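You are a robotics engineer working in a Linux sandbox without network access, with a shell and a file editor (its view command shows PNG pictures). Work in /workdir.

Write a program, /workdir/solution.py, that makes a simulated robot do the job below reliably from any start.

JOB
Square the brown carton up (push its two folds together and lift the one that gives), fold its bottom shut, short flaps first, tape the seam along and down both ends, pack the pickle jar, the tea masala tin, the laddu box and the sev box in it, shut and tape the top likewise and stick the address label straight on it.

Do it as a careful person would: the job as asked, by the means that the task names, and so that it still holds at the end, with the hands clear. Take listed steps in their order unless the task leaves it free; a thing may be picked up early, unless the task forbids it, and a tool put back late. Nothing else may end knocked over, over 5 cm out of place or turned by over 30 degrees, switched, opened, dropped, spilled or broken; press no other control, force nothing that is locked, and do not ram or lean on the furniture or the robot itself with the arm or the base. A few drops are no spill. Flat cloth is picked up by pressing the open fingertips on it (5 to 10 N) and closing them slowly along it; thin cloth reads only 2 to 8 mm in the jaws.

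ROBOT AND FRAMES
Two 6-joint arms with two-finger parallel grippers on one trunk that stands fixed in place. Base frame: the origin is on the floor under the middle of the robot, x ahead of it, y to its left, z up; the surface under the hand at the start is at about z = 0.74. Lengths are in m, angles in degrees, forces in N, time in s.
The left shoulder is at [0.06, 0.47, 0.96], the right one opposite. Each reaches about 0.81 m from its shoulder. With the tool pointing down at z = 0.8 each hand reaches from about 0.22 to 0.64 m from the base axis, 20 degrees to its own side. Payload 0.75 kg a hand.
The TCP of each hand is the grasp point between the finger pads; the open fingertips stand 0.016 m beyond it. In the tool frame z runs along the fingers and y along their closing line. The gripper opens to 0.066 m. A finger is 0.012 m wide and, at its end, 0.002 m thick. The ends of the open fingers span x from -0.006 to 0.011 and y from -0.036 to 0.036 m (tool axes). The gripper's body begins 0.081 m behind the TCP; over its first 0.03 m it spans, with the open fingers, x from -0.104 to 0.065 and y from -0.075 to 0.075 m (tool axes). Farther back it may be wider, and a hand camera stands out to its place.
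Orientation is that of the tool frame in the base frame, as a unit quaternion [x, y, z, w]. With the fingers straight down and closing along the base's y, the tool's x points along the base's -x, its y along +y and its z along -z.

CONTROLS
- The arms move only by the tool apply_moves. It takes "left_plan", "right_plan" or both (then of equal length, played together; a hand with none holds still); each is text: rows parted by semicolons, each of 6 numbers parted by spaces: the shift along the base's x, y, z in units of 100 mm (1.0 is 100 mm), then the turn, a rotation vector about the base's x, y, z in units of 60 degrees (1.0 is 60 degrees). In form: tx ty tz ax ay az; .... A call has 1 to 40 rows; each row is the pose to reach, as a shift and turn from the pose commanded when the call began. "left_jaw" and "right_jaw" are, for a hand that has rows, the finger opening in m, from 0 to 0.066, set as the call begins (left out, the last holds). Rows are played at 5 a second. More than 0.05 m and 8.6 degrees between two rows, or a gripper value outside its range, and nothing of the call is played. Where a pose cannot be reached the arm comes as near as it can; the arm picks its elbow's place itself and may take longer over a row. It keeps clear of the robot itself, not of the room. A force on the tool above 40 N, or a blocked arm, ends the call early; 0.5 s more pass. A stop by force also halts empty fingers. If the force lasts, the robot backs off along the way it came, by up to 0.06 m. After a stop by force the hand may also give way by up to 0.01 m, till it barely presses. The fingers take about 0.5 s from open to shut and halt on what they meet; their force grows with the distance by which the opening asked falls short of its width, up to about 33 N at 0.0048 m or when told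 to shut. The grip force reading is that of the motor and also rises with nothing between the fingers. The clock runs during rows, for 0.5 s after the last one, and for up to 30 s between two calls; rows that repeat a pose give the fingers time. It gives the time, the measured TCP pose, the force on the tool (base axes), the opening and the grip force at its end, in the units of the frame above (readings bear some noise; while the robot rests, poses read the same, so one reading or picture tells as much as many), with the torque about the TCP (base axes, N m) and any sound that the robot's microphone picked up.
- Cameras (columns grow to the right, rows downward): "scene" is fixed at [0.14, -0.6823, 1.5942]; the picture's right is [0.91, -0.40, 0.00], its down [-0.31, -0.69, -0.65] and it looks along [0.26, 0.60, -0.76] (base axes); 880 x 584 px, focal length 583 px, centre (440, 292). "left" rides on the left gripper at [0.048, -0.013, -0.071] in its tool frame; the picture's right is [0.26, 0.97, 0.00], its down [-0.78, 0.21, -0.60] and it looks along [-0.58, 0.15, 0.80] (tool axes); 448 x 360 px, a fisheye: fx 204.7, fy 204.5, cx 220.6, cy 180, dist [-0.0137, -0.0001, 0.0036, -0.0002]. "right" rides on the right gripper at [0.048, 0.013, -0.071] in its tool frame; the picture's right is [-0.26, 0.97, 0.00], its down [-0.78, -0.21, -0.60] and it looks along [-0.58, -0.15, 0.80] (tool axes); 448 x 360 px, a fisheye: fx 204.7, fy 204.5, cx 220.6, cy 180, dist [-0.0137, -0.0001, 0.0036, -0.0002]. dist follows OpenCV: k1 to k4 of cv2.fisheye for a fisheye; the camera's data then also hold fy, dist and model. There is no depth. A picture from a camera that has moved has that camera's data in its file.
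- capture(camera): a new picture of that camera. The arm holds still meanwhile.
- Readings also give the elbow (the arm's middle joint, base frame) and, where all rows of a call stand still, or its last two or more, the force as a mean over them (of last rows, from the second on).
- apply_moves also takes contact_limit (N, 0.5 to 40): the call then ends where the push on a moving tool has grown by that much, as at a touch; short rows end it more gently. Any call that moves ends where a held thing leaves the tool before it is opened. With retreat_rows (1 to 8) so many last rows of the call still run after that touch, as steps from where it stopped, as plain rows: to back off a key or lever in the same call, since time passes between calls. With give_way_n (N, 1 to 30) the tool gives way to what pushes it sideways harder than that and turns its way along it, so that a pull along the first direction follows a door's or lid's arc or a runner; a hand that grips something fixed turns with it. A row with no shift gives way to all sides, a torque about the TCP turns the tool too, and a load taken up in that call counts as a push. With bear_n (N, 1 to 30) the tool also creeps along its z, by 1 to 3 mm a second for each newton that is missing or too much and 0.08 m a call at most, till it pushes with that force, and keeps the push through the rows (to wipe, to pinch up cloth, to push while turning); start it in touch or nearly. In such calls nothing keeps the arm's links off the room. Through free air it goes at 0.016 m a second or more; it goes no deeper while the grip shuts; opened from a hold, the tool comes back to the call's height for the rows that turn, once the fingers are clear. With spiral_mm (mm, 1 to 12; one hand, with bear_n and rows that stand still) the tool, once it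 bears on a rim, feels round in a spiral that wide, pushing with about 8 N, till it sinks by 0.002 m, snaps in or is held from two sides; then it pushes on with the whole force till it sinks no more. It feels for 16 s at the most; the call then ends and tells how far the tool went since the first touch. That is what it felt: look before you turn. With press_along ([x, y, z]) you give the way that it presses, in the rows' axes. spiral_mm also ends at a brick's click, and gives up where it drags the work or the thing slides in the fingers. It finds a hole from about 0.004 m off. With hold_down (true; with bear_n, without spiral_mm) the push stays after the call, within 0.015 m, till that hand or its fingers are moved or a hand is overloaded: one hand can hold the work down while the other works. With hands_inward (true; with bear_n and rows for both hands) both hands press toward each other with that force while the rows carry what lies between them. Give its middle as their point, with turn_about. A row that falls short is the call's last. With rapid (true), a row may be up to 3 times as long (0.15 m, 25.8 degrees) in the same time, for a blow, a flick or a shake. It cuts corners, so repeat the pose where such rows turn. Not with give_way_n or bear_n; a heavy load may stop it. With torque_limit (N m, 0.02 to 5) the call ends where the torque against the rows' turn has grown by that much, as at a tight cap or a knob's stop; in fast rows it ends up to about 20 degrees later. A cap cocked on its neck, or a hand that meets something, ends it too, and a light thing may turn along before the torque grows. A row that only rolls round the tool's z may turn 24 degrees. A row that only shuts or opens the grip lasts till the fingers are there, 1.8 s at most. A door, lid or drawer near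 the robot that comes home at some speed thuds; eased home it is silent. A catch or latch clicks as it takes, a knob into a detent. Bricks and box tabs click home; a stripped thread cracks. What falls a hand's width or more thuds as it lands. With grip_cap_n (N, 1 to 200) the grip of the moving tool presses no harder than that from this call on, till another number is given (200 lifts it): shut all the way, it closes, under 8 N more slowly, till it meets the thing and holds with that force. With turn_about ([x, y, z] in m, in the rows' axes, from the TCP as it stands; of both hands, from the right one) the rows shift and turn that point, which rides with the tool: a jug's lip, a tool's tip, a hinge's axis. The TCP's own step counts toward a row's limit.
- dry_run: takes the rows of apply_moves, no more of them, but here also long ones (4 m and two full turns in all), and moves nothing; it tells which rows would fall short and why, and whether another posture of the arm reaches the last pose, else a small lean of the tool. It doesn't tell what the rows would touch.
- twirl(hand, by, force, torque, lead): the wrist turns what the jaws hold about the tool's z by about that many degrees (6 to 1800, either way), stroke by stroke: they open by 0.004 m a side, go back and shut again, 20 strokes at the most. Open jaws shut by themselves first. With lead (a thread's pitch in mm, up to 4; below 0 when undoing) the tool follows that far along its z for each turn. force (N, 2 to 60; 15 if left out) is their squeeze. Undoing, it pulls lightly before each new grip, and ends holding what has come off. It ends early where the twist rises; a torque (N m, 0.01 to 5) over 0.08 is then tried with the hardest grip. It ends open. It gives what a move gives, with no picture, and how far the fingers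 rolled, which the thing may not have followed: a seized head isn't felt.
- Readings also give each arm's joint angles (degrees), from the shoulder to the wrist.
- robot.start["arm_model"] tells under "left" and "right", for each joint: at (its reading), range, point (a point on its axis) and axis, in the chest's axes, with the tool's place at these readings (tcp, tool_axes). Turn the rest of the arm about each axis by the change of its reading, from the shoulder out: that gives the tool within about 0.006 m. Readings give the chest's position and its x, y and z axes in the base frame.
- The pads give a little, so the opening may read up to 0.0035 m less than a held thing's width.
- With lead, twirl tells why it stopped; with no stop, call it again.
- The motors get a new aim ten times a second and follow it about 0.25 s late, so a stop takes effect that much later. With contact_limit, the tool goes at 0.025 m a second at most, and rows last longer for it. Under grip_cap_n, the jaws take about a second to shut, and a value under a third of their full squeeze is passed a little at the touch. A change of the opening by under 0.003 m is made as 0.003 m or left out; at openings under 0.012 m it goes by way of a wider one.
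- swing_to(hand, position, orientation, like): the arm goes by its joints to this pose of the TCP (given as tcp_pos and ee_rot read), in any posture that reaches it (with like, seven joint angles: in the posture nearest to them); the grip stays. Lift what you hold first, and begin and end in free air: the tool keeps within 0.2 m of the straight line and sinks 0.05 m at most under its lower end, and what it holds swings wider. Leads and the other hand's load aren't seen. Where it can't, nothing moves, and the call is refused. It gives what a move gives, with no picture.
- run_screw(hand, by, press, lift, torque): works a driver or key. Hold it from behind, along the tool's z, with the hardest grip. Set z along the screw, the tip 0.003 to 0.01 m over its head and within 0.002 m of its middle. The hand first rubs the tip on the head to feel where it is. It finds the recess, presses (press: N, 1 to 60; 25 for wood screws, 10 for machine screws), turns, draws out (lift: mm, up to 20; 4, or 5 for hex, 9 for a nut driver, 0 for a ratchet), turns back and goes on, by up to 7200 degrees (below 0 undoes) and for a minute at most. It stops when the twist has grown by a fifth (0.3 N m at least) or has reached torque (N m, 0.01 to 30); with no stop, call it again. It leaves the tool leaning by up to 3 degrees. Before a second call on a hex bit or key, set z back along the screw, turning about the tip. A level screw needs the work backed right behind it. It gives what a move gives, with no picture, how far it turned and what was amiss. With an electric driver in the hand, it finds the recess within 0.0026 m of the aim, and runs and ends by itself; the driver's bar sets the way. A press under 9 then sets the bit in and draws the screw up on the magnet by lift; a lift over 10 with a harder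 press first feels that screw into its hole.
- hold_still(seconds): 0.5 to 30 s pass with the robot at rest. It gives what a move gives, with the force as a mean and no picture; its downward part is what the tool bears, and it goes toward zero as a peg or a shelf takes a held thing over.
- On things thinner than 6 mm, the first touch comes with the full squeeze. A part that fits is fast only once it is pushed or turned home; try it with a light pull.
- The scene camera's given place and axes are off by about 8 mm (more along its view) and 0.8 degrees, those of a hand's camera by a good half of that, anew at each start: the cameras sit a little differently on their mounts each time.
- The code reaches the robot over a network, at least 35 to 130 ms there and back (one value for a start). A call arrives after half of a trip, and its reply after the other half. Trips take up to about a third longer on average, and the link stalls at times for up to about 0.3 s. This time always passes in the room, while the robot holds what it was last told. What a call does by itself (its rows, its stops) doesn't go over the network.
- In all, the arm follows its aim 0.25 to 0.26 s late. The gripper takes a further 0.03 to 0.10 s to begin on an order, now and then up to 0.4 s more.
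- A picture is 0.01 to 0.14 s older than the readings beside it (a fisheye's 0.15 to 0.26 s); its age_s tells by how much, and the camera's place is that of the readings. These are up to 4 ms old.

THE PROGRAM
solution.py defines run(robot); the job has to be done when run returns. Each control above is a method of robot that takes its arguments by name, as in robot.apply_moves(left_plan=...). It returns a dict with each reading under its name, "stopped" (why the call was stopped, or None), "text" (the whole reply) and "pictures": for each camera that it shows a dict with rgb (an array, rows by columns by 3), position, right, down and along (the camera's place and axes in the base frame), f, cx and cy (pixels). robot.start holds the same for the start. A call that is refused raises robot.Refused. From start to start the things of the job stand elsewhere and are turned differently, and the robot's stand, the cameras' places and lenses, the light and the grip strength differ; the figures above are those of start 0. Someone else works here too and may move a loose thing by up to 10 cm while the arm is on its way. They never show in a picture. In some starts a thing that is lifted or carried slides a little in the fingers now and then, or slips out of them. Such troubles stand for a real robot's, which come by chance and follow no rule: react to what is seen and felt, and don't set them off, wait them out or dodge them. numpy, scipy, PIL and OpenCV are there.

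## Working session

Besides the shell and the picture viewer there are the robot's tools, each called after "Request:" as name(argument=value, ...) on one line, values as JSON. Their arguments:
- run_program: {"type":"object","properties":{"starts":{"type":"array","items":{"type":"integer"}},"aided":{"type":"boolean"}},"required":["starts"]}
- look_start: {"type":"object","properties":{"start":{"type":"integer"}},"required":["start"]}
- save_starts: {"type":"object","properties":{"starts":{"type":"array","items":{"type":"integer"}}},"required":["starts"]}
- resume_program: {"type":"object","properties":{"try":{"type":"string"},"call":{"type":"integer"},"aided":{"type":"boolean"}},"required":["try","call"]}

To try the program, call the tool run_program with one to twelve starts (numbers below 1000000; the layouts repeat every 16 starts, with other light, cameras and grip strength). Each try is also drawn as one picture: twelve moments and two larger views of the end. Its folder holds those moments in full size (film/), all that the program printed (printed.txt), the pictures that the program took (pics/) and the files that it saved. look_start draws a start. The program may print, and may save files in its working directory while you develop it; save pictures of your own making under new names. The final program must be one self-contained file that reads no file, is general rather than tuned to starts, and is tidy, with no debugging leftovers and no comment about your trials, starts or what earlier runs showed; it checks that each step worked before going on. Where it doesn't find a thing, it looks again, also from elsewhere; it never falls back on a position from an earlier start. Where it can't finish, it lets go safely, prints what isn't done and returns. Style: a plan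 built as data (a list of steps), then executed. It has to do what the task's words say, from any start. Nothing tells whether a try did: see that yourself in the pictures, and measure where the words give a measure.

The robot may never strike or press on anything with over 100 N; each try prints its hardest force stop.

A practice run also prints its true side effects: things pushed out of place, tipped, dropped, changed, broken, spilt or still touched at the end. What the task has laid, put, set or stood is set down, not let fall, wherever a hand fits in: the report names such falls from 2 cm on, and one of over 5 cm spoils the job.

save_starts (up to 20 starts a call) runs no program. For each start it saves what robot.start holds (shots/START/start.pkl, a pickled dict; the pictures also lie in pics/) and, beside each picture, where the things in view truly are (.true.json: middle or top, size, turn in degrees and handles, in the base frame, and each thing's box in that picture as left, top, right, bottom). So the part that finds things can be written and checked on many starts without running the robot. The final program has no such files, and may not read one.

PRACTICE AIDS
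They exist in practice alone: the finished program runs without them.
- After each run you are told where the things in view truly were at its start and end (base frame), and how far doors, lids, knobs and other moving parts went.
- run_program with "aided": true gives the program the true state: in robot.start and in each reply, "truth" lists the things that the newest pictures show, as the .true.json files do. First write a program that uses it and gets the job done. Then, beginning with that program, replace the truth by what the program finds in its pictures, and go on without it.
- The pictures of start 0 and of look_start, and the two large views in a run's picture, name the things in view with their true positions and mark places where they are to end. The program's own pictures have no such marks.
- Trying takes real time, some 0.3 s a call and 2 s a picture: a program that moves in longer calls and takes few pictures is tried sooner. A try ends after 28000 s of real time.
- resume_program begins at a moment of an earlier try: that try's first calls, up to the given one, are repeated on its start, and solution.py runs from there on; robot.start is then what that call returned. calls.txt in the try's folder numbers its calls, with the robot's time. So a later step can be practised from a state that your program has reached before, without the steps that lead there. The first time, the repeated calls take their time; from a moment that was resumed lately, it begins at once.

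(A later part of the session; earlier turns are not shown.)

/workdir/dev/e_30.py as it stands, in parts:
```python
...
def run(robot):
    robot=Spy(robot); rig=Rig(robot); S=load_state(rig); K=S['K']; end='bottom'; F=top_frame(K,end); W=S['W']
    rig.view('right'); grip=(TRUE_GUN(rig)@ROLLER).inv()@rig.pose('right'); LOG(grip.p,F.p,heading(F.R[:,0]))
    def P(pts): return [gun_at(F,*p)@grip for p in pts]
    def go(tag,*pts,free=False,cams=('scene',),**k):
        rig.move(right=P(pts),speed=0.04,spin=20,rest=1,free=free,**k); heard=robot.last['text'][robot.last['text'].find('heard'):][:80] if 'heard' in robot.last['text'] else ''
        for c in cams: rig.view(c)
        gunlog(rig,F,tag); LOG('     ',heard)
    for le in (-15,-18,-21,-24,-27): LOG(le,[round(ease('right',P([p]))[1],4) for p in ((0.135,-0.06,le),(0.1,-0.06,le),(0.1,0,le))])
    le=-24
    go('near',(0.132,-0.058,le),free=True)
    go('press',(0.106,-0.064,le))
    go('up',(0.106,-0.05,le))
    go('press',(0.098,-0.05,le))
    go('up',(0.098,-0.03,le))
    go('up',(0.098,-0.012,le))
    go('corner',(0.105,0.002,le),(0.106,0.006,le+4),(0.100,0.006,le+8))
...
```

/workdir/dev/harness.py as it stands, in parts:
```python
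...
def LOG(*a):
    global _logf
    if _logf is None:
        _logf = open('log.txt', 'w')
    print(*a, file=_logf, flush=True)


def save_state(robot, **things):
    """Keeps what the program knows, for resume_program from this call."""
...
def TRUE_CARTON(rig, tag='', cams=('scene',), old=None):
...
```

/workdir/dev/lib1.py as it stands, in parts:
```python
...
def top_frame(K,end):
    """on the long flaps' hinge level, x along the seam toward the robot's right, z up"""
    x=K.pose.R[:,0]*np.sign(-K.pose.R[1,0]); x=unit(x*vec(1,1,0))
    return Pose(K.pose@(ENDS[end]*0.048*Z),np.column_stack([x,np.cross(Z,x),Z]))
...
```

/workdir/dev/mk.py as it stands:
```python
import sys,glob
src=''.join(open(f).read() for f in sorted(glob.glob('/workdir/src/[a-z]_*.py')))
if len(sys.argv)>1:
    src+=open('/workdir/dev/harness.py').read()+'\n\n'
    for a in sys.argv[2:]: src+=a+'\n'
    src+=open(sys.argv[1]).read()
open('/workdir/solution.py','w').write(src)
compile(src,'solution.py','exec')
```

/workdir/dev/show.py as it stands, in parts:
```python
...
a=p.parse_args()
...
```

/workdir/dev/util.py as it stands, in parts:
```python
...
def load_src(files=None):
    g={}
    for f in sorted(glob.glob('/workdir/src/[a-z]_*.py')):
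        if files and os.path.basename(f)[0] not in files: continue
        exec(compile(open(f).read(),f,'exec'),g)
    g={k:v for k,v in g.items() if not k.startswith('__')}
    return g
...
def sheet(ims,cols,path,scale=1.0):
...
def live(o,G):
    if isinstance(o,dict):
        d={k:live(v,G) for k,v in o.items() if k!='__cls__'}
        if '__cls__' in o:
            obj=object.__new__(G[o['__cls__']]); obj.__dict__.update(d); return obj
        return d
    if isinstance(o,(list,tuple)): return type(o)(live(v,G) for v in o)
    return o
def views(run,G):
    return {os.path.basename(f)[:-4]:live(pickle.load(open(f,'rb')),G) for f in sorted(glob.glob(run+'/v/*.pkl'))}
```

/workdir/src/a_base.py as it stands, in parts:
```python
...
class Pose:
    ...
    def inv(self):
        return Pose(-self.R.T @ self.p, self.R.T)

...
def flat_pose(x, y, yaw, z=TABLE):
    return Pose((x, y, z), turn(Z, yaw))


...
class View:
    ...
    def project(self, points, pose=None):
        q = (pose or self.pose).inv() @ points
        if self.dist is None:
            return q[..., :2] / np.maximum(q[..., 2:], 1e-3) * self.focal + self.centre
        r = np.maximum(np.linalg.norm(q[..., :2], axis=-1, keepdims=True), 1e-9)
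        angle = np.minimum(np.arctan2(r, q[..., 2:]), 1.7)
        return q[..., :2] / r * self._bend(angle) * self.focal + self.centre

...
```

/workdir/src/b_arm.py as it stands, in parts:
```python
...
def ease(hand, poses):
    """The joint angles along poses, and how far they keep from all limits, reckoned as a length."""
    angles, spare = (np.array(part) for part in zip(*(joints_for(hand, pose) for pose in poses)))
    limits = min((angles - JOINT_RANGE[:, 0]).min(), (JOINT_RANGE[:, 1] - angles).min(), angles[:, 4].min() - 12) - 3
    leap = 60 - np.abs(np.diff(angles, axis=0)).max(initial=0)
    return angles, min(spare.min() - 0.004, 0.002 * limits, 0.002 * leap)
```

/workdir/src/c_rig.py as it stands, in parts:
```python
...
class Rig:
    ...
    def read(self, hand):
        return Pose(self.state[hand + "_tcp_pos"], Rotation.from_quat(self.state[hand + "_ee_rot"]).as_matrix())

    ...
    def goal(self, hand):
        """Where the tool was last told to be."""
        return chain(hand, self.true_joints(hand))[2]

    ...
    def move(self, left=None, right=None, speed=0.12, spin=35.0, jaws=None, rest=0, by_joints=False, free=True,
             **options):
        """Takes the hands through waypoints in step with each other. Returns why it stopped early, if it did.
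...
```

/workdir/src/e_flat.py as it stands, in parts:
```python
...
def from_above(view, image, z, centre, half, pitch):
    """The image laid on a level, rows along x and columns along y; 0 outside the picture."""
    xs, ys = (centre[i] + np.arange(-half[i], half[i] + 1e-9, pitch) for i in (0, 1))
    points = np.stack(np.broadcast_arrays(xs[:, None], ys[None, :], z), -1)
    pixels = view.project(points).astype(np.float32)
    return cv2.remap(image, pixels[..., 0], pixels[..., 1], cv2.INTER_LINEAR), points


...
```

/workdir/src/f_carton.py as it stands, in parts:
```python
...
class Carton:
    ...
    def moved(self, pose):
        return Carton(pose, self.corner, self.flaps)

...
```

Request:
resume_program(try="042_start1", call=156, aided=true)

```text
start 1: the program crashed; ended at 293 s after 1 calls; force stops 0; side effects: parcel back bottom is still touched; parcel front bottom is still touched; tape gun is still touched; picture: runs/056_start1/film.png
truly, at the start (base frame, m): brown carton middle [0.427, 0.05, 0.742], turned -91.0 degrees; pickle jar middle [0.53, 0.464, 0.78], turned -54.0 degrees; brown carton inside top [0.384, 0.051, 0.813], turned -91.0 degrees; tea masala tin middle [0.576, 0.379, 0.779], turned -68.0 degrees; laddu box middle [0.44, 0.415, 0.764], turned -59.0 degrees; sev box middle [0.486, 0.33, 0.766], turned -59.0 degrees; address label middle [0.382, -0.46, 0.815], turned -82.0 degrees; brown carton back bottom flap middle [0.34, -0.088, 0.751], turned to 0.0 degrees (shut 90.0, open 0.0); brown carton front bottom flap middle [0.343, 0.052, 0.742], turned to 0.0 degrees (shut 90.0, open 0.0); brown carton back wall middle [0.424, -0.09, 0.751], turned to 178.0 degrees (shut 90.0, open 0.0); brown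 carton left bottom flap middle [0.347, 0.087, 0.748], turned to 0.0 degrees (shut 90.0, open 0.0); brown carton left wall middle [0.427, 0.085, 0.748], turned to 2.0 degrees (shut 90.0, open 0.0); brown carton back top flap middle [0.508, -0.091, 0.751], turned to 0.0 degrees (shut 90.0, open 0.0); brown carton front top flap middle [0.51, 0.049, 0.742], turned to 0.0 degrees (shut 90.0, open 0.0); brown carton left top flap middle [0.507, 0.084, 0.748], turned to 0.0 degrees (shut 90.0, open 0.0); yellow tray middle [0.505, 0.395, 0.746], turned -62.0 degrees
truly, at the end (base frame, m): brown carton middle [0.35, -0.113, 0.859], turned -29.0 degrees; pickle jar middle [0.53, 0.464, 0.78], turned -54.0 degrees; brown carton inside top [0.384, -0.051, 0.901], turned -29.0 degrees; tea masala tin middle [0.576, 0.379, 0.779], turned -68.0 degrees; laddu box middle [0.44, 0.415, 0.764], turned -59.0 degrees; sev box middle [0.486, 0.33, 0.766], turned -59.0 degrees; address label middle [0.382, -0.46, 0.815], turned -82.0 degrees; brown carton front bottom flap middle [0.367, -0.082, 0.908], turned to 88.9 degrees (shut 90.0, open 0.0); brown carton back bottom flap middle [0.402, -0.019, 0.907], turned to 90.3 degrees (shut 90.0, open 0.0); brown carton left bottom flap middle [0.322, -0.016, 0.903], turned to 89.9 degrees (shut 90.0, open 0.0); brown carton right bottom flap middle [0.447, -0.085, 0.903], turned to 89.9 degrees (shut 90.0, open 0.0); red tape gun middle [0.588, -0.153, 1.025], turned 117.0 degrees; brown carton back wall middle [0.419, 0.013, 0.859], turned to 90.1 degrees (shut 90.0, open 0.0); brown carton left wall middle [0.291, 0.001, 0.859], turned to 89.9 degrees (shut 90.0, open 0.0); brown carton right wall middle [0.478, -0.102, 0.859],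 turned to 89.9 degrees (shut 90.0, open 0.0); brown carton back top flap middle [0.418, 0.012, 0.775], turned to 0.9 degrees (shut 90.0, open 0.0)
truly, parts that move: brown carton back bottom flap turns from 90 (shut) to 0 (open) degrees: 0 at the start, 0 to 90.3 on the way, 90.3 at the end; brown carton front bottom flap turns from 90 (shut) to 0 (open) degrees: 0 at the start, 0 to 88.9 on the way, 88.9 at the end; brown carton back wall turns from 90 (shut) to 0 (open) degrees: 178 at the start, 90.1 to 178 on the way, 90.1 at the end; brown carton left bottom flap turns from 90 (shut) to 0 (open) degrees: 0 at the start, 0 to 89.9 on the way, 89.9 at the end; brown carton left wall turns from 90 (shut) to 0 (open) degrees: 2 at the start, 2 to 89.9 on the way, 89.9 at the end; brown carton back top flap turns from 90 (shut) to 0 (open) degrees: 0 at the start, 0 to 0.9 on the way, 0.9 at the end; brown carton front top flap turns from 90 (shut) to 0 (open) degrees: 0 at the start, 0 to 0 on the way, 0 at the end; brown carton left top flap turns from 90 (shut) to 0 (open) degrees: 0 at the start, 0 to 0 on the way, 0 at the end
Traceback (most recent call last):
  File "solution.py", line 948, in run
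    go('near',(0.132,-0.058,le),free=True)
    ~~^^^^^^^^^^^^^^^^^^^^^^^^^^^^^^^^^^^^
  File "solution.py", line 943, in go
    rig.move(right=P(pts),speed=0.04,spin=20,rest=1,free=free,**k); heard=robot.last['text'][robot.last['text'].find('heard'):][:80] if 'heard' in robot.last['text'] else ''
    ~~~~~~~~^^^^^^^^^^^^^^^^^^^^^^^^^^^^^^^^^^^^^^^^^^^^^^^^^^^^^^
  File "solution.py", line 330, in move
    rows = self._orders(self._paced(ways, min(speed / 5, 0.04), min(spin / 5, 7.0), by_joints))
                        ~~~~~~~~~~~^^^^^^^^^^^^^^^^^^^^^^^^^^^^^^^^^^^^^^^^^^^^^^^^^^^^^^^^^^^
  File "solution.py", line 453, in _paced
    raise Failure(f"the {hand} arm can't follow its path {q.round(0)} {spare:.3f}")
<run_path>.Failure: the right arm can't follow its path [ 19.  54.  19.  38.  91. -29.] 0.002
```

```bash
cd /workdir; cat $(ls -d runs/*|tail -1)/log.txt | cut -c1-170 | grep -v " mv" | grep -v '^ *$'; cd dev; python3 show.py -c 6 -s 0.65 -crop 300,0,620,260
```

```text
[-0.196   0.0315 -0.0072] [ 0.3845 -0.0508  0.907 ] -28.790829386630968
-15 [np.float64(0.0166), np.float64(0.0363), np.float64(0.0097)]
-18 [np.float64(0.0088), np.float64(0.0293), np.float64(0.0037)]
-21 [np.float64(0.001), np.float64(0.0223), np.float64(-0.0022)]
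-24 [np.float64(-0.0066), np.float64(0.0154), np.float64(-0.0081)]
-27 [np.float64(-0.0142), np.float64(0.0085), np.float64(-0.0137)]
/workdir/runs/056_start1 1
```

View /workdir/tmp/a.png

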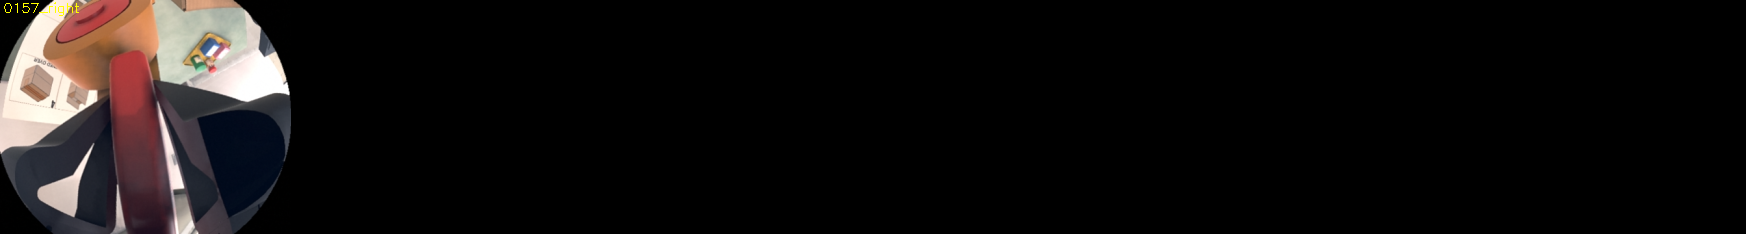

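```bash
cd /workdir; python3 - <<'E'
s=open('dev/e_30.py').read()
s=s.replace("    for le in (-15","""    F2=flat_pose(0.372,-0.08,-36,F.p[2]); D=F2@F.inv(); W=[D@w for w in W]
    rig.move(left=W[2],right=D@rig.goal('right'),speed=0.03,spin=10,rest=2,free=['right'])
    K=TRUE_CARTON(rig,'dragged',old=K.moved(D@K.pose)); F=top_frame(K,end); save_state(robot,rig=rig,K=K,G=S['G'],W=W,grip=grip)
    for le in (-15""").replace("le=-24","le=min(le for le in (-15,-18,-21,-24) if ease('right',P([(0.135,-0.06,le),(0.108,0.004,le)]))[1]>0.004); LOG(le)")
open('dev/e_30.py','w').write(s)
E
python3 dev/mk.py dev/e_30.py 'RESUME_CALL=156' "RESUME_TRY='042_start1'" && python3 dev/fake.py; grep -v " mv" tmp/fake/log.txt | cut -c1-200 | grep -v "GUN\|^ *$" | sed -n 9,12p
```

```text
fake ok, sim s 66
-24
ease [np.float64(0.07), np.float64(0.092), np.float64(0.071), np.float64(0.062), np.float64(0.058), np.float64(0.058), np.float64(0.057), np.float64(0.093)]
anchor 0.02 220 (0.04, 0.052)
  K anchor [180] [ 0.384 -0.051  0.859] x -28.8 -0.0 zup 180.0 th 90.0 bottom:88,90,90,90 top:2,1,0,0
```

Request:
resume_program(try="042_start1", call=156, aided=true)

```text
start 1: the program ran to its end; ended at 374 s after 49 calls; force stops 0; side effects: tape gun is still touched; picture: runs/057_start1/film.png
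truly, at the start (base frame, m): brown carton middle [0.427, 0.05, 0.742], turned -91.0 degrees; pickle jar middle [0.53, 0.464, 0.78], turned -54.0 degrees; brown carton inside top [0.384, 0.051, 0.813], turned -91.0 degrees; tea masala tin middle [0.576, 0.379, 0.779], turned -68.0 degrees; laddu box middle [0.44, 0.415, 0.764], turned -59.0 degrees; sev box middle [0.486, 0.33, 0.766], turned -59.0 degrees; address label middle [0.382, -0.46, 0.815], turned -82.0 degrees; brown carton back bottom flap middle [0.34, -0.088, 0.751], turned to 0.0 degrees (shut 90.0, open 0.0); brown carton front bottom flap middle [0.343, 0.052, 0.742], turned to 0.0 degrees (shut 90.0, open 0.0); brown carton back wall middle [0.424, -0.09, 0.751], turned to 178.0 degrees (shut 90.0, open 0.0); brown carton left bottom flap middle [0.347, 0.087, 0.748], turned to 0.0 degrees (shut 90.0, open 0.0); brown carton left wall middle [0.427, 0.085, 0.748], turned to 2.0 degrees (shut 90.0, open 0.0); brown carton back top flap middle [0.508, -0.091, 0.751], turned to 0.0 degrees (shut 90.0, open 0.0); brown carton front top flap middle [0.51, 0.049, 0.742], turned to 0.0 degrees (shut 90.0, open 0.0); brown carton left top flap middle [0.507, 0.084, 0.748], turned to 0.0 degrees (shut 90.0, open 0.0); yellow tray middle [0.505, 0.395, 0.746], turned -62.0 degrees
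truly, at the end (base frame, m): brown carton middle [0.325, -0.115, 0.858], turned -28.0 degrees; pickle jar middle [0.53, 0.464, 0.78], turned -54.0 degrees; brown carton inside top [0.358, -0.052, 0.901], turned -28.0 degrees; tea masala tin middle [0.576, 0.379, 0.779], turned -68.0 degrees; laddu box middle [0.44, 0.415, 0.764], turned -59.0 degrees; sev box middle [0.486, 0.33, 0.766], turned -59.0 degrees; address label middle [0.382, -0.46, 0.815], turned -82.0 degrees; brown carton left bottom flap middle [0.294, -0.018, 0.904], turned to 87.6 degrees (shut 90.0, open 0.0); brown carton left wall middle [0.262, -0.002, 0.859], turned to 90.7 degrees (shut 90.0, open 0.0); red tape gun middle [0.45, -0.299, 0.911], turned -13.0 degrees; brown carton back bottom flap middle [0.376, -0.013, 0.929], turned to 52.8 degrees (shut 90.0, open 0.0); brown carton front bottom flap middle [0.335, -0.096, 0.935], turned to 37.8 degrees (shut 90.0, open 0.0); brown carton left top flap middle [0.263, -0.002, 0.779], turned to 0.3 degrees (shut 90.0, open 0.0); brown carton back wall middle [0.39, 0.013, 0.859], turned to 89.3 degrees (shut 90.0, open 0.0); label feeder middle [0.408, -0.457, 0.777], turned -82.0 degrees; brown carton right wall middle [0.452, -0.101, 0.859], turned to 90.7 degrees (shut 90.0, open 0.0)
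truly, parts that move: brown carton back bottom flap turns from 90 (shut) to 0 (open) degrees: 0 at the start, 0 to 90.5 on the way, 52.8 at the end; brown carton front bottom flap turns from 90 (shut) to 0 (open) degrees: 0 at the start, 0 to 88.9 on the way, 37.8 at the end; brown carton back wall turns from 90 (shut) to 0 (open) degrees: 178 at the start, 87.4 to 178 on the way, 89.3 at the end; brown carton left bottom flap turns from 90 (shut) to 0 (open) degrees: 0 at the start, 0 to 94.3 on the way, 87.6 at the end; brown carton left wall turns from 90 (shut) to 0 (open) degrees: 2 at the start, 2 to 92.6 on the way, 90.7 at the end; brown carton back top flap turns from 90 (shut) to 0 (open) degrees: 0 at the start, -1.4 to 1.4 on the way, 1.3 at the end; brown carton front top flap turns from 90 (shut) to 0 (open) degrees: 0 at the start, 0 to 0 on the way, 0 at the end; brown carton left top flap turns from 90 (shut) to 0 (open) degrees: 0 at the start, 0 to 0.3 on the way, 0.3 at the end
```

```bash
cd /workdir; cat $(ls -d runs/*|tail -1)/log.txt | cut -c1-170 | grep -v " mv" | grep -v '^ *$'; cd dev; python3 show.py -c 6 -s 0.65 -crop 300,0,620,260
```

```text
[-0.196   0.0315 -0.0072] [ 0.3845 -0.0508  0.907 ] -28.790829386630968
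  K dragged [159] [ 0.375 -0.074  0.857] x -28.7 -0.0 zup 178.3 th 87.2 bottom:85,90,90,90 top:2?,-1,0?,0?
== state saved at call 159  t 295.9
-15 [np.float64(0.0338), np.float64(0.0544), np.float64(0.0271)]
-18 [np.float64(0.0256), np.float64(0.047), np.float64(0.0208)]
-21 [np.float64(0.0175), np.float64(0.0396), np.float64(0.0145)]
-24 [np.float64(0.0095), np.float64(0.0323), np.float64(0.0084)]
-27 [np.float64(0.0016), np.float64(0.0251), np.float64(0.0024)]
-21
  GUN near [126.   1. -51.] lean -21.2 side 1.0 inhand [7. 1. 2.] [ 8.  -0.2] w 0.0218 F [-6. -5. -5.] Ty -0.11
  GUN press [117.   2. -68.] lean -17.9 side 1.3 inhand [8. 1. 2.] [8.3 2.3] w 0.0219 F [ 9.  6. -3.] Ty -0.53
  GUN up [117.   2. -52.] lean -17.5 side 0.8 inhand [7. 1. 2.] [7.8 2.3] w 0.0219 F [ 2. -2. -6.] Ty -0.57
  GUN press [118.  -0. -57.] lean -15.9 side 0.4 inhand [8. 1. 2.] [7.5 3.8] w 0.0223 F [ 9.  5. -2.] Ty -0.59
  GUN up [118.  -0. -34.] lean -15.4 side 0.6 inhand [8. 1. 2.] [7.6 4. ] w 0.0223 F [ 1. -3. -7.] Ty -0.69
  GUN up [116.  -0. -19.] lean -15.9 side 0.3 inhand [8. 1. 2.] [7.5 3.7] w 0.0223 F [-2. -6. -8.] Ty -0.63
  GUN corner [116.   3.   0.] lean -8.4 side 0.3 inhand [8. 1. 1.] [7.8 3.6] w 0.0223 F [ 7.  6. -1.] Ty -0.3
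  [174] {'heard': 'rip'}
  GUN top [106.   1.   9.] lean 8.4 side 0.3 inhand [7. 1. 1.] [7.2 5.9] w 0.0228 F [8. 5. 0.] Ty -0.91
      heard: rip
ease [np.float64(0.085), np.float64(0.095), np.float64(0.076), np.float64(0.068), np.float64(0.064), np.float64(0.064), np.float64(0.063), np.float64(0.097)]
anchor 0.02 195 (0.0, 0.052)
  K anchor [180] [ 0.358 -0.051  0.859] x -28.0 0.0 zup 179.6 th 92.6 bottom:52,90,90,90 top:2?,1,0?,0?
== state saved at call 180  t 327.3
  [181] {'heard': 'snap'}
  GUN end [-72. -13.   7.] lean 48.6 side -5.9 inhand [12. -0. -4.] [0.6 1.5] w 0.0218 F [ 4. -4. -3.] Ty -0.17
      heard: snap
  GUN round [-101.  -12.    6.] lean 63.9 side -5.9 inhand [11. -1. -5.] [0.3 1.5] w 0.0218 F [ 4. -4. -2.] Ty -0.27
  GUN round [-98. -12.   7.] lean 69.4 side -5.5 inhand [11. -1. -5.] [-1.   4.1] w 0.0223 F [-5.  0.  6.] Ty -0.7
  GUN down [-89.   2.  10.] lean 78.6 side -1.8 inhand [ 9.  0. -5.] [-1.8 13.6] w 0.0291 F [-12.   4.  14.] Ty -2.21
  K down [189] [ 0.357 -0.051  0.859] x -28.1 -0.0 zup 179.6 th 92.5 bottom:30,90,92,91 top:2?,1,0?,0?
  GUN tilt [-84.   0.   9.] lean 64.0 side -2.6 inhand [ 9.  0. -5.] [-2.3 12.7] w 0.0279 F [-11.   5.  15.] Ty -1.66
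  GUN tilt [-81.   3.   9.] lean 54.9 side -1.5 inhand [ 9. -0. -5.] [-1.6 12.8] w 0.0272 F [-10.   2.  18.] Ty -1.94
  GUN tilt [-81.   4.   7.] lean 46.5 side -1.1 inhand [ 8. -1. -4.] [-1.7 12.2] w 0.0269 F [-10.   2.  21.] Ty -1.85
  GUN away [-86.  -8.  10.] lean 61.9 side -6.2 inhand [ 7.  1. -5.] [-2.6 14.6] w 0.0304 F [8. 1. 7.] Ty -2.11
  GUN away [-184.    5.   39.] lean 35.4 side -0.6 inhand [11. -0. -3.] [ 6.3 -5.6] w 0.0228 F [ 4. -5. -7.] Ty 0.28
  K done [202] [ 0.359 -0.051  0.859] x -27.8 -0.0 zup 179.8 th 90.9 bottom:38,53,88,86 top:2?,1,0?,0?
== state saved at call 202  t 361.6
look 0.004 180
look 0.029 90
look -0.177 0
look -0.197 300
/workdir/runs/057_start1 23
```

View /workdir/tmp/a.png

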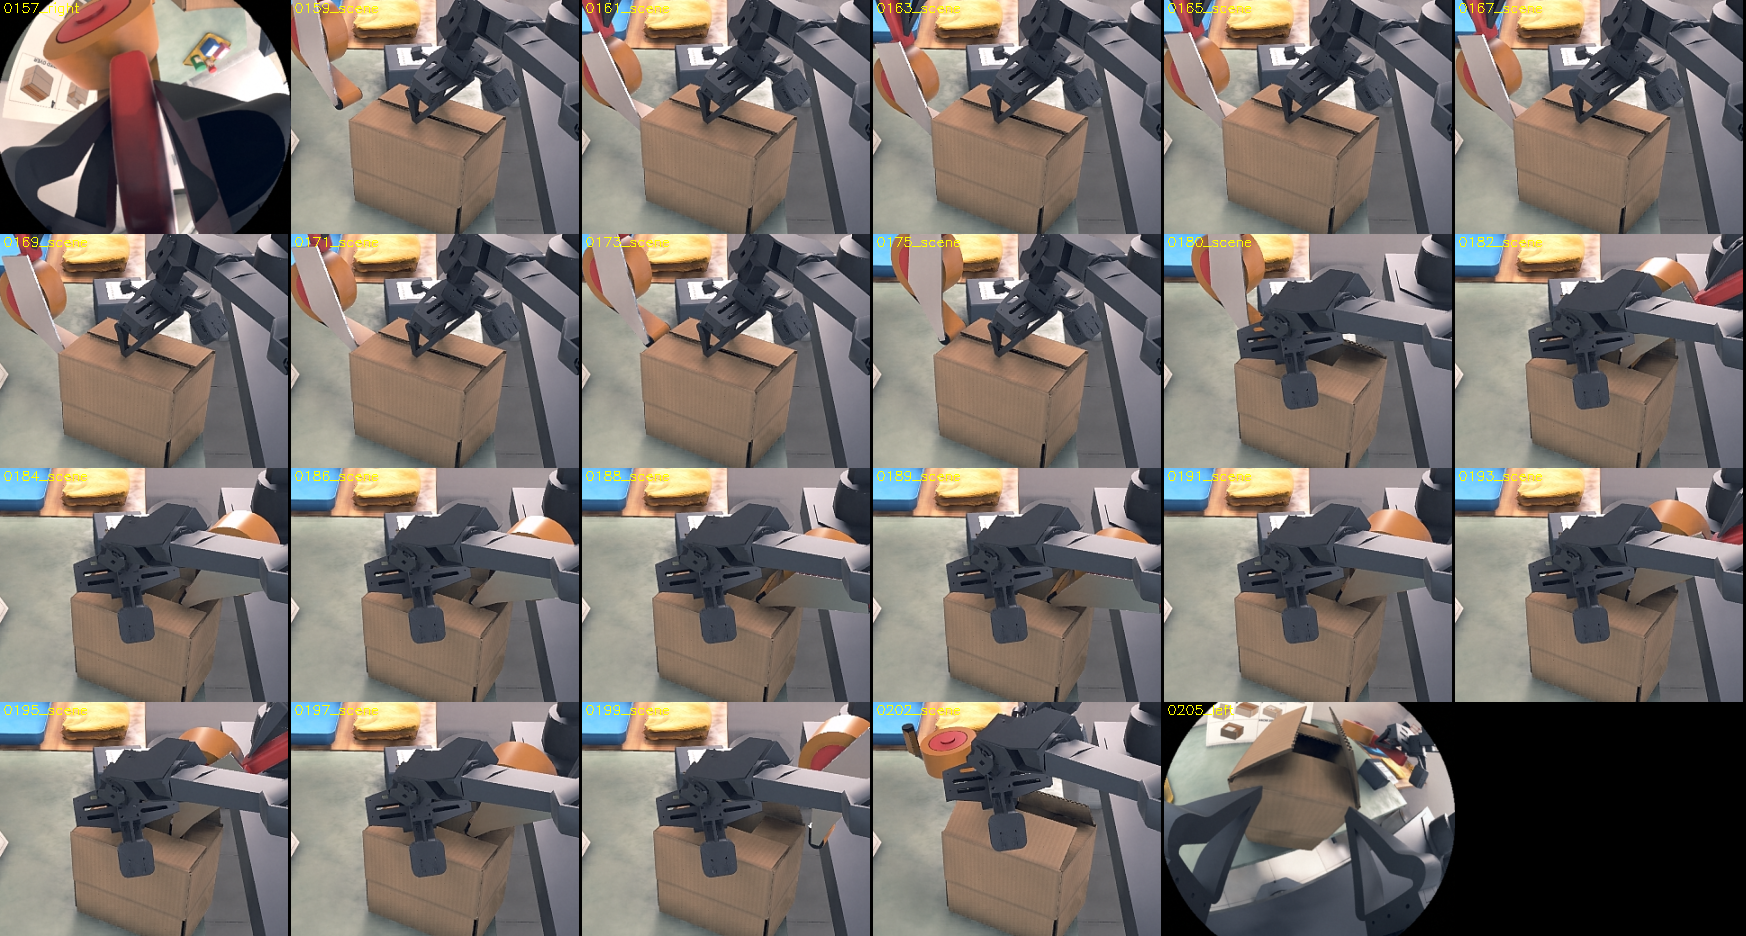

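```bash
cd /workdir; ls runs/057_start1 runs/057_start1/film; python3 -c "
from PIL import Image
im=Image.open('runs/057_start1/film.png'); print(im.size)"
```

```text
runs/057_start1:
calls.txt
film
film.png
log.pkl
log.txt
pics
printed.txt
solution.py
state_159.pkl
state_180.pkl
state_202.pkl
v

runs/057_start1/film:
00_293s.png
01_299s.png
02_302s.png
03_305s.png
04_309s.png
05_327s.png
06_339s.png
07_343s.png
08_345s.png
09_348s.png
10_355s.png
11_374s.png
(1280, 1000)
```

View /workdir/runs/057_start1/film.png

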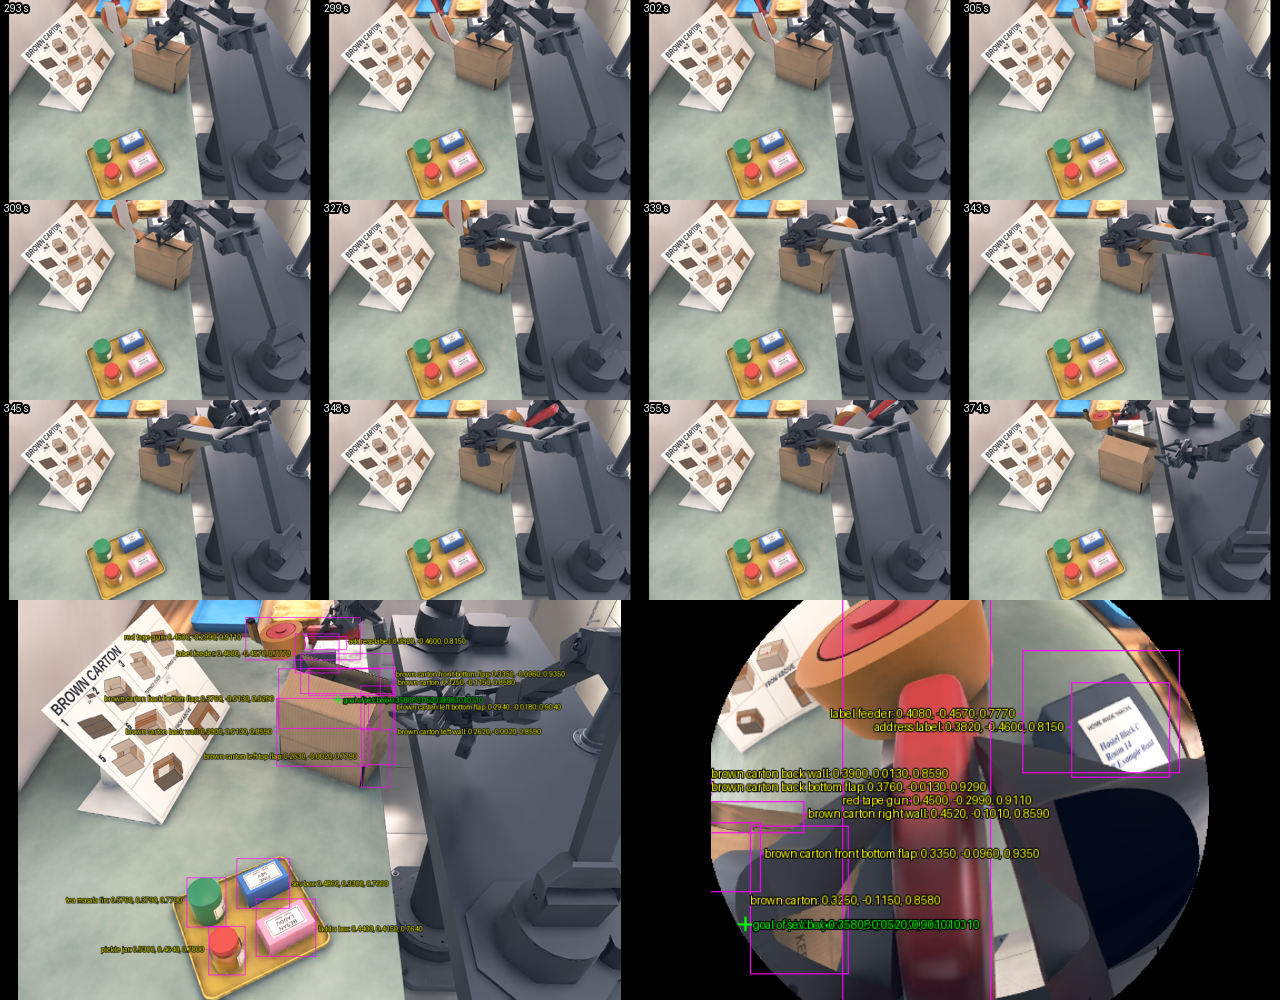

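```bash
cd /workdir; cat dev/e_22.py; for r in 043 044 045 046; do echo == $r; cat runs/${r}*/log.txt | grep -v " mv" | sed 's/inhand.* w / w /' | cut -c1-120 | grep "GUN\|heard" ; done
```

```text
exec(open('/workdir/dev/lib1.py').read())
def run(robot):
    robot=Spy(robot); rig=Rig(robot); S=load_state(rig); K=S['K']; end='bottom'; F=top_frame(K,end); V=S['V']
    rig.view('right'); grip=S['grip']
    def P(pts): return [gun_at(F,*p)@grip for p in pts]
    def go(tag,*pts,free=False,cams=('scene',),**k):
        rig.move(right=P(pts),speed=0.06,spin=20,rest=1,free=free,**k)
        for c in cams: rig.view(c)
        if cams: gunlog(rig,F,tag)
    go('lift',(0.07,0.04,0)); go('on',(0.02,0.045,20)); go('on',(-0.03,0.045,60),free=True)
    grip=(TRUE_GUN(rig)@ROLLER).inv()@rig.pose('right')
    y=0.0
    for lean,pen in ((76,0.026),(66,0.026),(58,0.026),(50,0.024),(42,0.02),(32,0.016),(22,0.012)):
        x=-0.03
        go('free',(x,0.035,lean,y),(x,0.022,lean,y),free=True)
        go('press',(x,0.014-pen,lean,y),cams=())
        go(f'roll {lean} {pen}',(x-0.03,0.014-pen,lean,y))
        go('lift',(x-0.03,0.045,lean,y),cams=(),free=True)
== 043
  GUN near [138.   1. -49.] lean -5.7 side 0.4  w 0.0218 F [ 5.  7. -3.] Ty 0.15
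  GUN near [128.   1. -53.] lean -4.9 side 0.2  w 0.0218 F [ 4.  7. -2.] Ty 0.16
  GUN press [116.   0. -52.] lean -4.3 side 0.5  w 0.0218 F [ 6.  6. -3.] Ty -0.19
  GUN up [117.   4. -26.] lean -3.6 side 1.5  w 0.0218 F [-1. -4. -8.] Ty -0.33
  GUN up [115.   3.   5.] lean -3.8 side 0.8  w 0.0218 F [-3. -5. -7.] Ty -0.12
  GUN corner [108.   5.  13.] lean 1.1 side 0.7  w 0.0218 F [ 5.  8. -1.] Ty -0.01
  [170] {'heard': 'rip'}
  GUN top [74.  5. 16.] lean 1.1 side 0.7  w 0.0218 F [4. 6. 1.] Ty 0.15
  [178] {'heard': 'rip, rip'}
  GUN mid [-0.  2. 14.] lean 22.5 side -0.3  w 0.0218 F [-0.  4. -2.] Ty 0.24
  [180] {'heard': 'rip, rip'}
  GUN end [-90.   6.  12.] lean 53.5 side 0.4  w 0.0218 F [ 3. -5. -5.] Ty 0.25
  GUN round [-113.    7.    9.] lean 56.7 side 1.0  w 0.0218 F [ 2. -5. -2.] Ty 0.06
  [184] {'heard': 'snap, rip'}
  GUN down [-114.   11.    4.] lean 64.5 side 2.6  w 0.0231 F [-18.   3.  17.] Ty -0.96
  GUN tilt [-114.    6.    6.] lean 52.6 side 1.5  w 0.023 F [-15.   5.  15.] Ty -0.52
  [189] {'heard': 'snap, rip, snap'}
  GUN tilt [-122.   -6.  -26.] lean 35.2 side -2.4  w 0.0218 F [-6.  2.  6.] Ty -0.07
  GUN tilt [-128.   -5.  -22.] lean 24.6 side -2.2  w 0.0218 F [-7.  3.  9.] Ty 0.19
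  GUN away [-123.   -7.  -26.] lean 36.5 side -3.7  w 0.0223 F [ 3. -5.  5.] Ty -0.54
== 044
  GUN near [142.   2. -46.] lean -7.8 side 0.6  w 0.0218 F [ 3.  5. -2.] Ty 0.08
  GUN near [126.   3. -50.] lean -7.8 side 0.6  w 0.0218 F [ 4.  7. -2.] Ty 0.13
  GUN press [118.   1. -53.] lean -4.6 side 1.0  w 0.0221 F [ 9.  7. -2.] Ty -0.61
  GUN up [116.   0. -26.] lean -4.6 side 1.0  w 0.0221 F [-1. -6. -8.] Ty -0.72
  GUN up [115.   1. -12.] lean -5.2 side 0.7  w 0.0221 F [-2. -6. -7.] Ty -0.53
  GUN corner [106.   6.  12.] lean 1.7 side 1.0  w 0.0218 F [6. 6. 0.] Ty -0.15
  [170] {'heard': 'rip'}
  GUN top [71.  6. 15.] lean 1.7 side 1.0  w 0.0218 F [4. 5. 2.] Ty 0.21
  [172] {'heard': 'rip'}
  [177] {'heard': 'rip, rip, rip'}
  [178] {'heard': 'rip, rip'}
  GUN end [-92.   6.  12.] lean 54.2 side 0.6  w 0.0218 F [ 3. -4. -4.] Ty 0.11
  GUN round [-126.    8.    2.] lean 58.8 side 0.9  w 0.0218 F [ 6. -5. -4.] Ty 0.38
  [182] {'heard': 'snap, rip'}
  GUN round [-126.    8.  -32.] lean 54.9 side 1.5  w 0.0223 F [-7.  5. -4.] Ty 0.73
  GUN down [-126.    7.  -63.] lean 54.3 side 1.5  w 0.0223 F [-5.  1. -2.] Ty 0.75
  GUN tilt [-125.    8.  -59.] lean 43.8 side 1.3  w 0.0223 F [-5.  5. -5.] Ty 0.4
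  [189] {'heard': 'snap'}
  GUN tilt [-130.    8.  -57.] lean 34.3 side 1.4  w 0.0223 F [-4.  6. -4.] Ty 0.34
  GUN tilt [-136.    6.  -52.] lean 26.7 side 0.8  w 0.0223 F [-4.  6. -2.] Ty 0.24
  GUN away [-167.    6.  -55.] lean 36.8 side 0.9  w 0.0223 F [ 4. -5. -5.] Ty 0.35
  GUN away [-178.    9.   44.] lean 37.2 side 0.8  w 0.0223 F [ 4. -6. -7.] Ty 0.29
== 045
  GUN free [-33. -21.  15.] lean 82.2 side 0.5  w 0.0223 F [-1.  0. -3.] Ty 0.34
  GUN roll 82 0.026 [-56. -22.  10.] lean 88.2 side -1.2  w 0.0218 F [ 4. -4.  1.] Ty -0.33
  GUN free [-28. -24.  27.] lean 76.7 side -1.2  w 0.0218 F [-1. -0. -3.] Ty 0.29
  GUN roll 74 0.026 [-55. -25.  12.] lean 81.0 side -0.8  w 0.0218 F [ 5. -3.  0.] Ty -0.41
  GUN free [-26. -25.  27.] lean 69.5 side -1.4  w 0.0218 F [-0.  1. -3.] Ty 0.3
  GUN roll 66 0.026 [-51. -25.  12.] lean 72.5 side -1.1  w 0.0218 F [ 4. -4. -0.] Ty -0.32
  GUN free [-23. -27.  27.] lean 61.8 side -2.0  w 0.0218 F [-3.  3. -4.] Ty 0.4
  GUN roll 58 0.026 [-49. -25.  13.] lean 64.6 side -1.2  w 0.0218 F [ 4. -4. -0.] Ty -0.46
  GUN free [-22. -28.  27.] lean 54.0 side -2.2  w 0.0218 F [-3.  4. -3.] Ty 0.31
  GUN roll 50 0.008 [-59. -25.  12.] lean 52.7 side -1.0  w 0.0218 F [ 3. -4. -6.] Ty 0.36
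  GUN free [-23. -29.  25.] lean 53.3 side -2.4  w 0.0218 F [-2.  4. -2.] Ty 0.36
  GUN roll 50 0.014 [-53. -23.  13.] lean 54.0 side -0.8  w 0.0218 F [ 2. -5. -3.] Ty 0.02
  GUN free [-22. -28.  26.] lean 53.7 side -1.8  w 0.0218 F [-3.  3. -3.] Ty 0.34
  GUN roll 50 0.02 [-49. -24.  12.] lean 55.5 side -1.1  w 0.0218 F [ 3. -5. -1.] Ty -0.39
== 046
  GUN lift [70.  5. 43.] lean 1.4 side 0.2  w 0.0218 F [-3. -6. -9.] Ty 0.09
  GUN on [15.  9. 41.] lean 20.2 side 0.7  w 0.0218 F [-0.  6. -1.] Ty 0.25
  [182] {'heard': 'snap'}
  GUN on [-32.   7.  41.] lean 60.2 side 0.7  w 0.0218 F [ 2. -4. -4.] Ty 0.45
  GUN free [-30.   4.  23.] lean 76.8 side 1.3  w 0.0218 F [-2.  1. -1.] Ty -0.03
  [186] {'heard': 'rip'}
  [187] {'heard': 'rip'}
  GUN roll 76 0.026 [-52.   0.  11.] lean 83.4 side 0.2  w 0.0228 F [ 4. -3.  1.] Ty -0.6
  [190] {'heard': 'snap'}
  GUN free [-31.   4.  16.] lean 66.4 side 1.0  w 0.0218 F [-1.  2. -3.] Ty 0.31
  [192] {'heard': 'rip'}
  [193] {'heard': 'rip'}
  GUN roll 66 0.026 [-51.   3.  13.] lean 71.9 side 0.8  w 0.0223 F [ 3. -4.  2.] Ty -0.68
  GUN free [-31.  -2.  16.] lean 58.1 side -0.4  w 0.0218 F [-2.  3. -4.] Ty 0.31
  [198] {'heard': 'rip'}
  [199] {'heard': 'rip'}
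  GUN roll 58 0.026 [-45.   2.  14.] lean 64.5 side 0.7  w 0.0223 F [ 3. -4.  1.] Ty -0.62
  GUN free [-32.   1.  18.] lean 49.4 side 0.3  w 0.0218 F [-2.  4. -3.] Ty 0.3
  [204] {'heard': 'rip'}
  [205] {'heard': 'rip'}
  GUN roll 50 0.024 [-41.   2.  13.] lean 57.0 side 0.8  w 0.0224 F [ 3. -4.  2.] Ty -0.73
  GUN free [-29.  -2.  18.] lean 42.3 side -0.4  w 0.0218 F [-2.  6. -3.] Ty 0.31
  [210] {'heard': 'rip'}
  [211] {'heard': 'rip'}
  GUN roll 42 0.02 [-48.   3.  13.] lean 46.7 side 1.0  w 0.0219 F [ 3. -4.  0.] Ty -0.6
  GUN free [-30.  -3.  17.] lean 32.2 side -1.5  w 0.0218 F [-1.  6. -2.] Ty 0.23
  [216] {'heard': 'rip'}
  [217] {'heard': 'rip'}
  GUN roll 32 0.016 [-47.  -3.  13.] lean 35.8 side -0.1  w 0.0218 F [ 3. -4.  1.] Ty -0.49
  GUN free [-29.  -4.  19.] lean 22.6 side -1.5  w 0.0218 F [-1.  6. -2.] Ty 0.18
  [222] {'heard': 'rip'}
  [223] {'heard': 'rip'}
  GUN roll 22 0.012 [-57.  -2.  14.] lean 23.3 side 0.1  w 0.0218 F [ 2. -4.  1.] Ty -0.19
```

```bash
cd /workdir/dev; cat > an_z.py <<'E'
from util import *
G=load_src(); globals().update(G)
def crop(run,name,box,k):
    v=pickle.load(open(glob.glob(f'/workdir/runs/{run}*/v/{name}.pkl')[0],'rb'))['rgb']; x0,y0,x1,y1=box
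    return cv2.resize(v[y0:y1,x0:x1],None,fx=k,fy=k,interpolation=cv2.INTER_CUBIC)
V=views('/workdir/runs/052_start1',G); v=V['0217_right']
b,_=from_above(v,v.rgb,0.785,(0.53,-0.32),(0.1,0.1),0.0004)
sheet([crop('053','0221_right',(110,0,260,130),4),crop('055','0246_right',(70,50,240,220),3),crop('054','0228_left',(90,20,380,170),2),b[::-1,::-1],crop('055','0226_scene',(370,80,560,250),3),crop('056','0157_right',(0,0,300,260),2)],3,'/workdir/tmp/a.png')
E
python3 an_z.py
```

```text
(no output)
```

View /workdir/tmp/a.png

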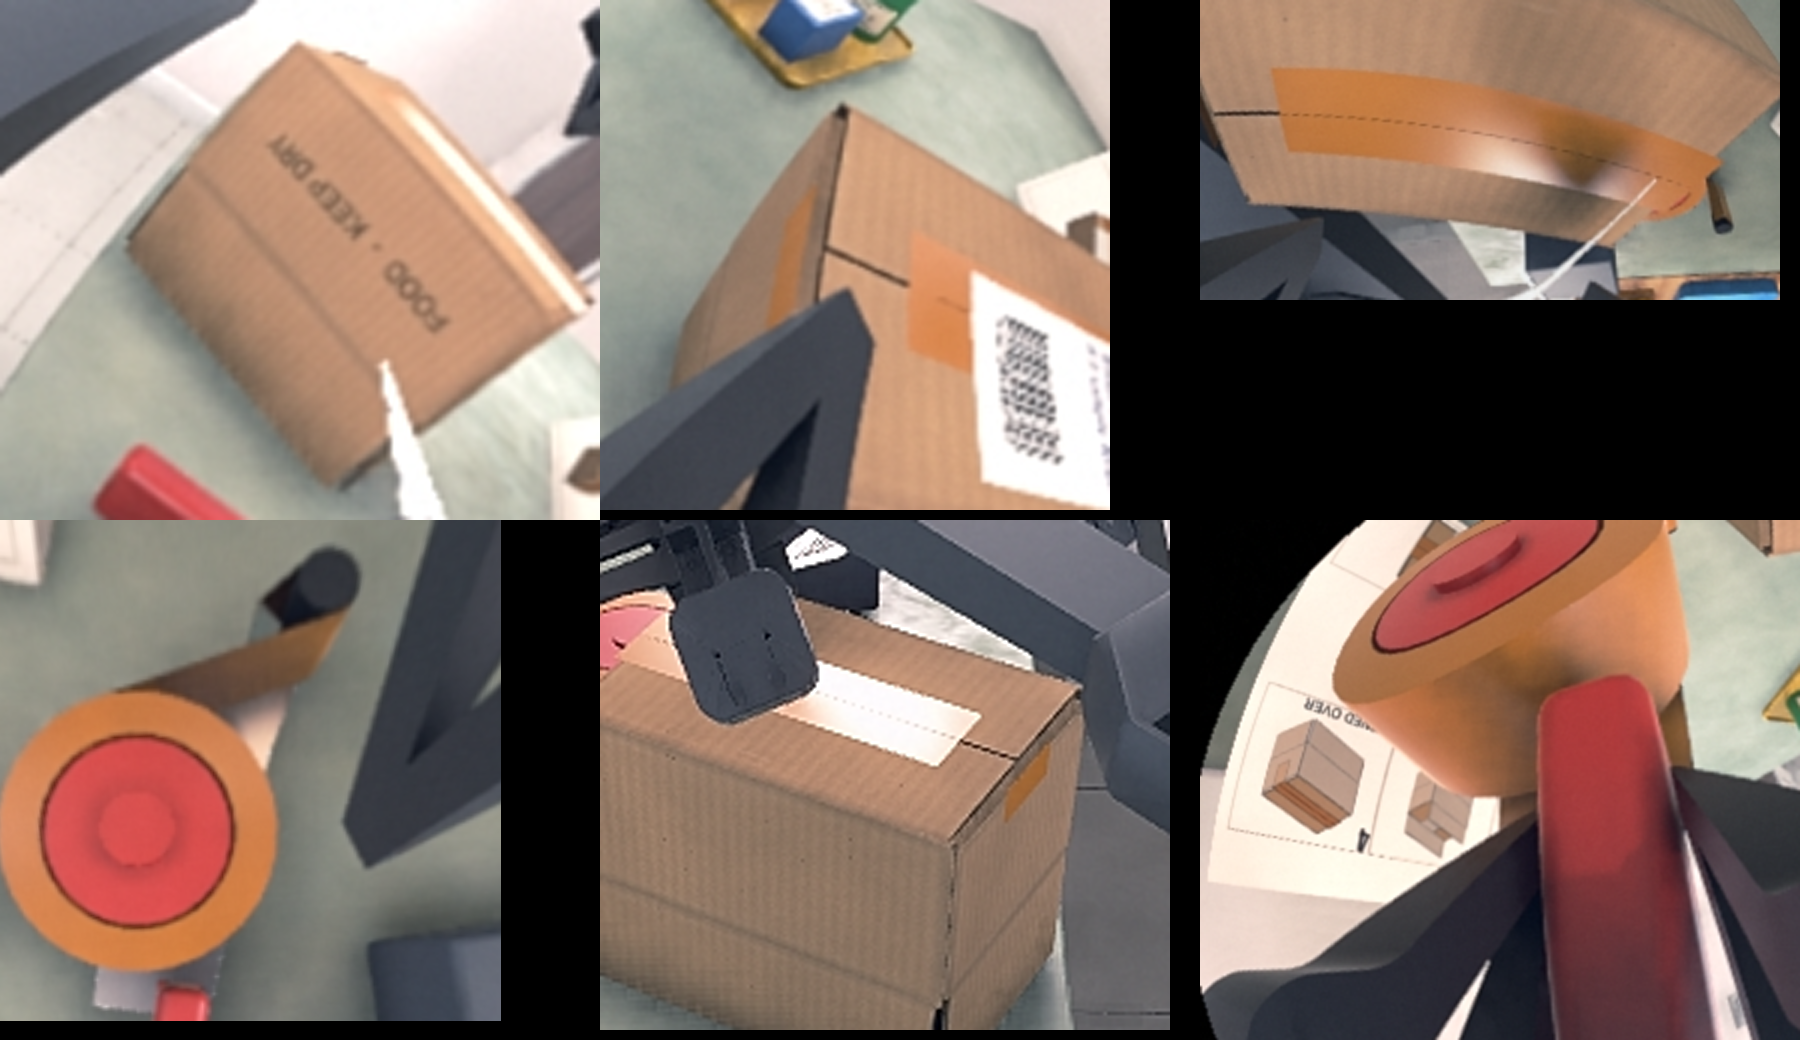

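```bash
cd /workdir/dev; ls ../runs/044*/v ../runs/043*/v ../runs/047*/v ../runs/046*/v | grep -v scene | tr '\n' ' '; cat > an_z.py <<'E'
from util import *
G=load_src(); globals().update(G)
F=flat_pose(0.3845,-0.0505,-28.8,0.909)
ims=[]
for run,name in (('054','0228_left'),('055','0246_right'),('055','0226_scene'),('053','0221_right')):
    v=live(pickle.load(open(glob.glob(f'/workdir/runs/{run}*/v/{name}.pkl')[0],'rb')),G)
    u,w=np.meshgrid(np.arange(-0.15,0.15,0.0004),-np.arange(-0.09,0.09,0.0004))
    px=v.project(F@np.stack([u,w,0*u],-1)).astype(np.float32)
    ims.append(cv2.remap(v.rgb,px[...,0],px[...,1],cv2.INTER_CUBIC))
sheet(ims,2,'/workdir/tmp/a.png')
E
python3 an_z.py; python3 show.py -r 044 -k left -a 199 -c 3 -s 1.3 -o b
```

```text
../runs/043_start1/v: 0157_right.pkl  ../runs/044_start1/v: 0157_right.pkl 0201_left.pkl 0203_left.pkl  ../runs/046_start1/v: 0177_right.pkl  ../runs/047_start1/v: 0204_right.pkl /workdir/runs/044_start1 2
```

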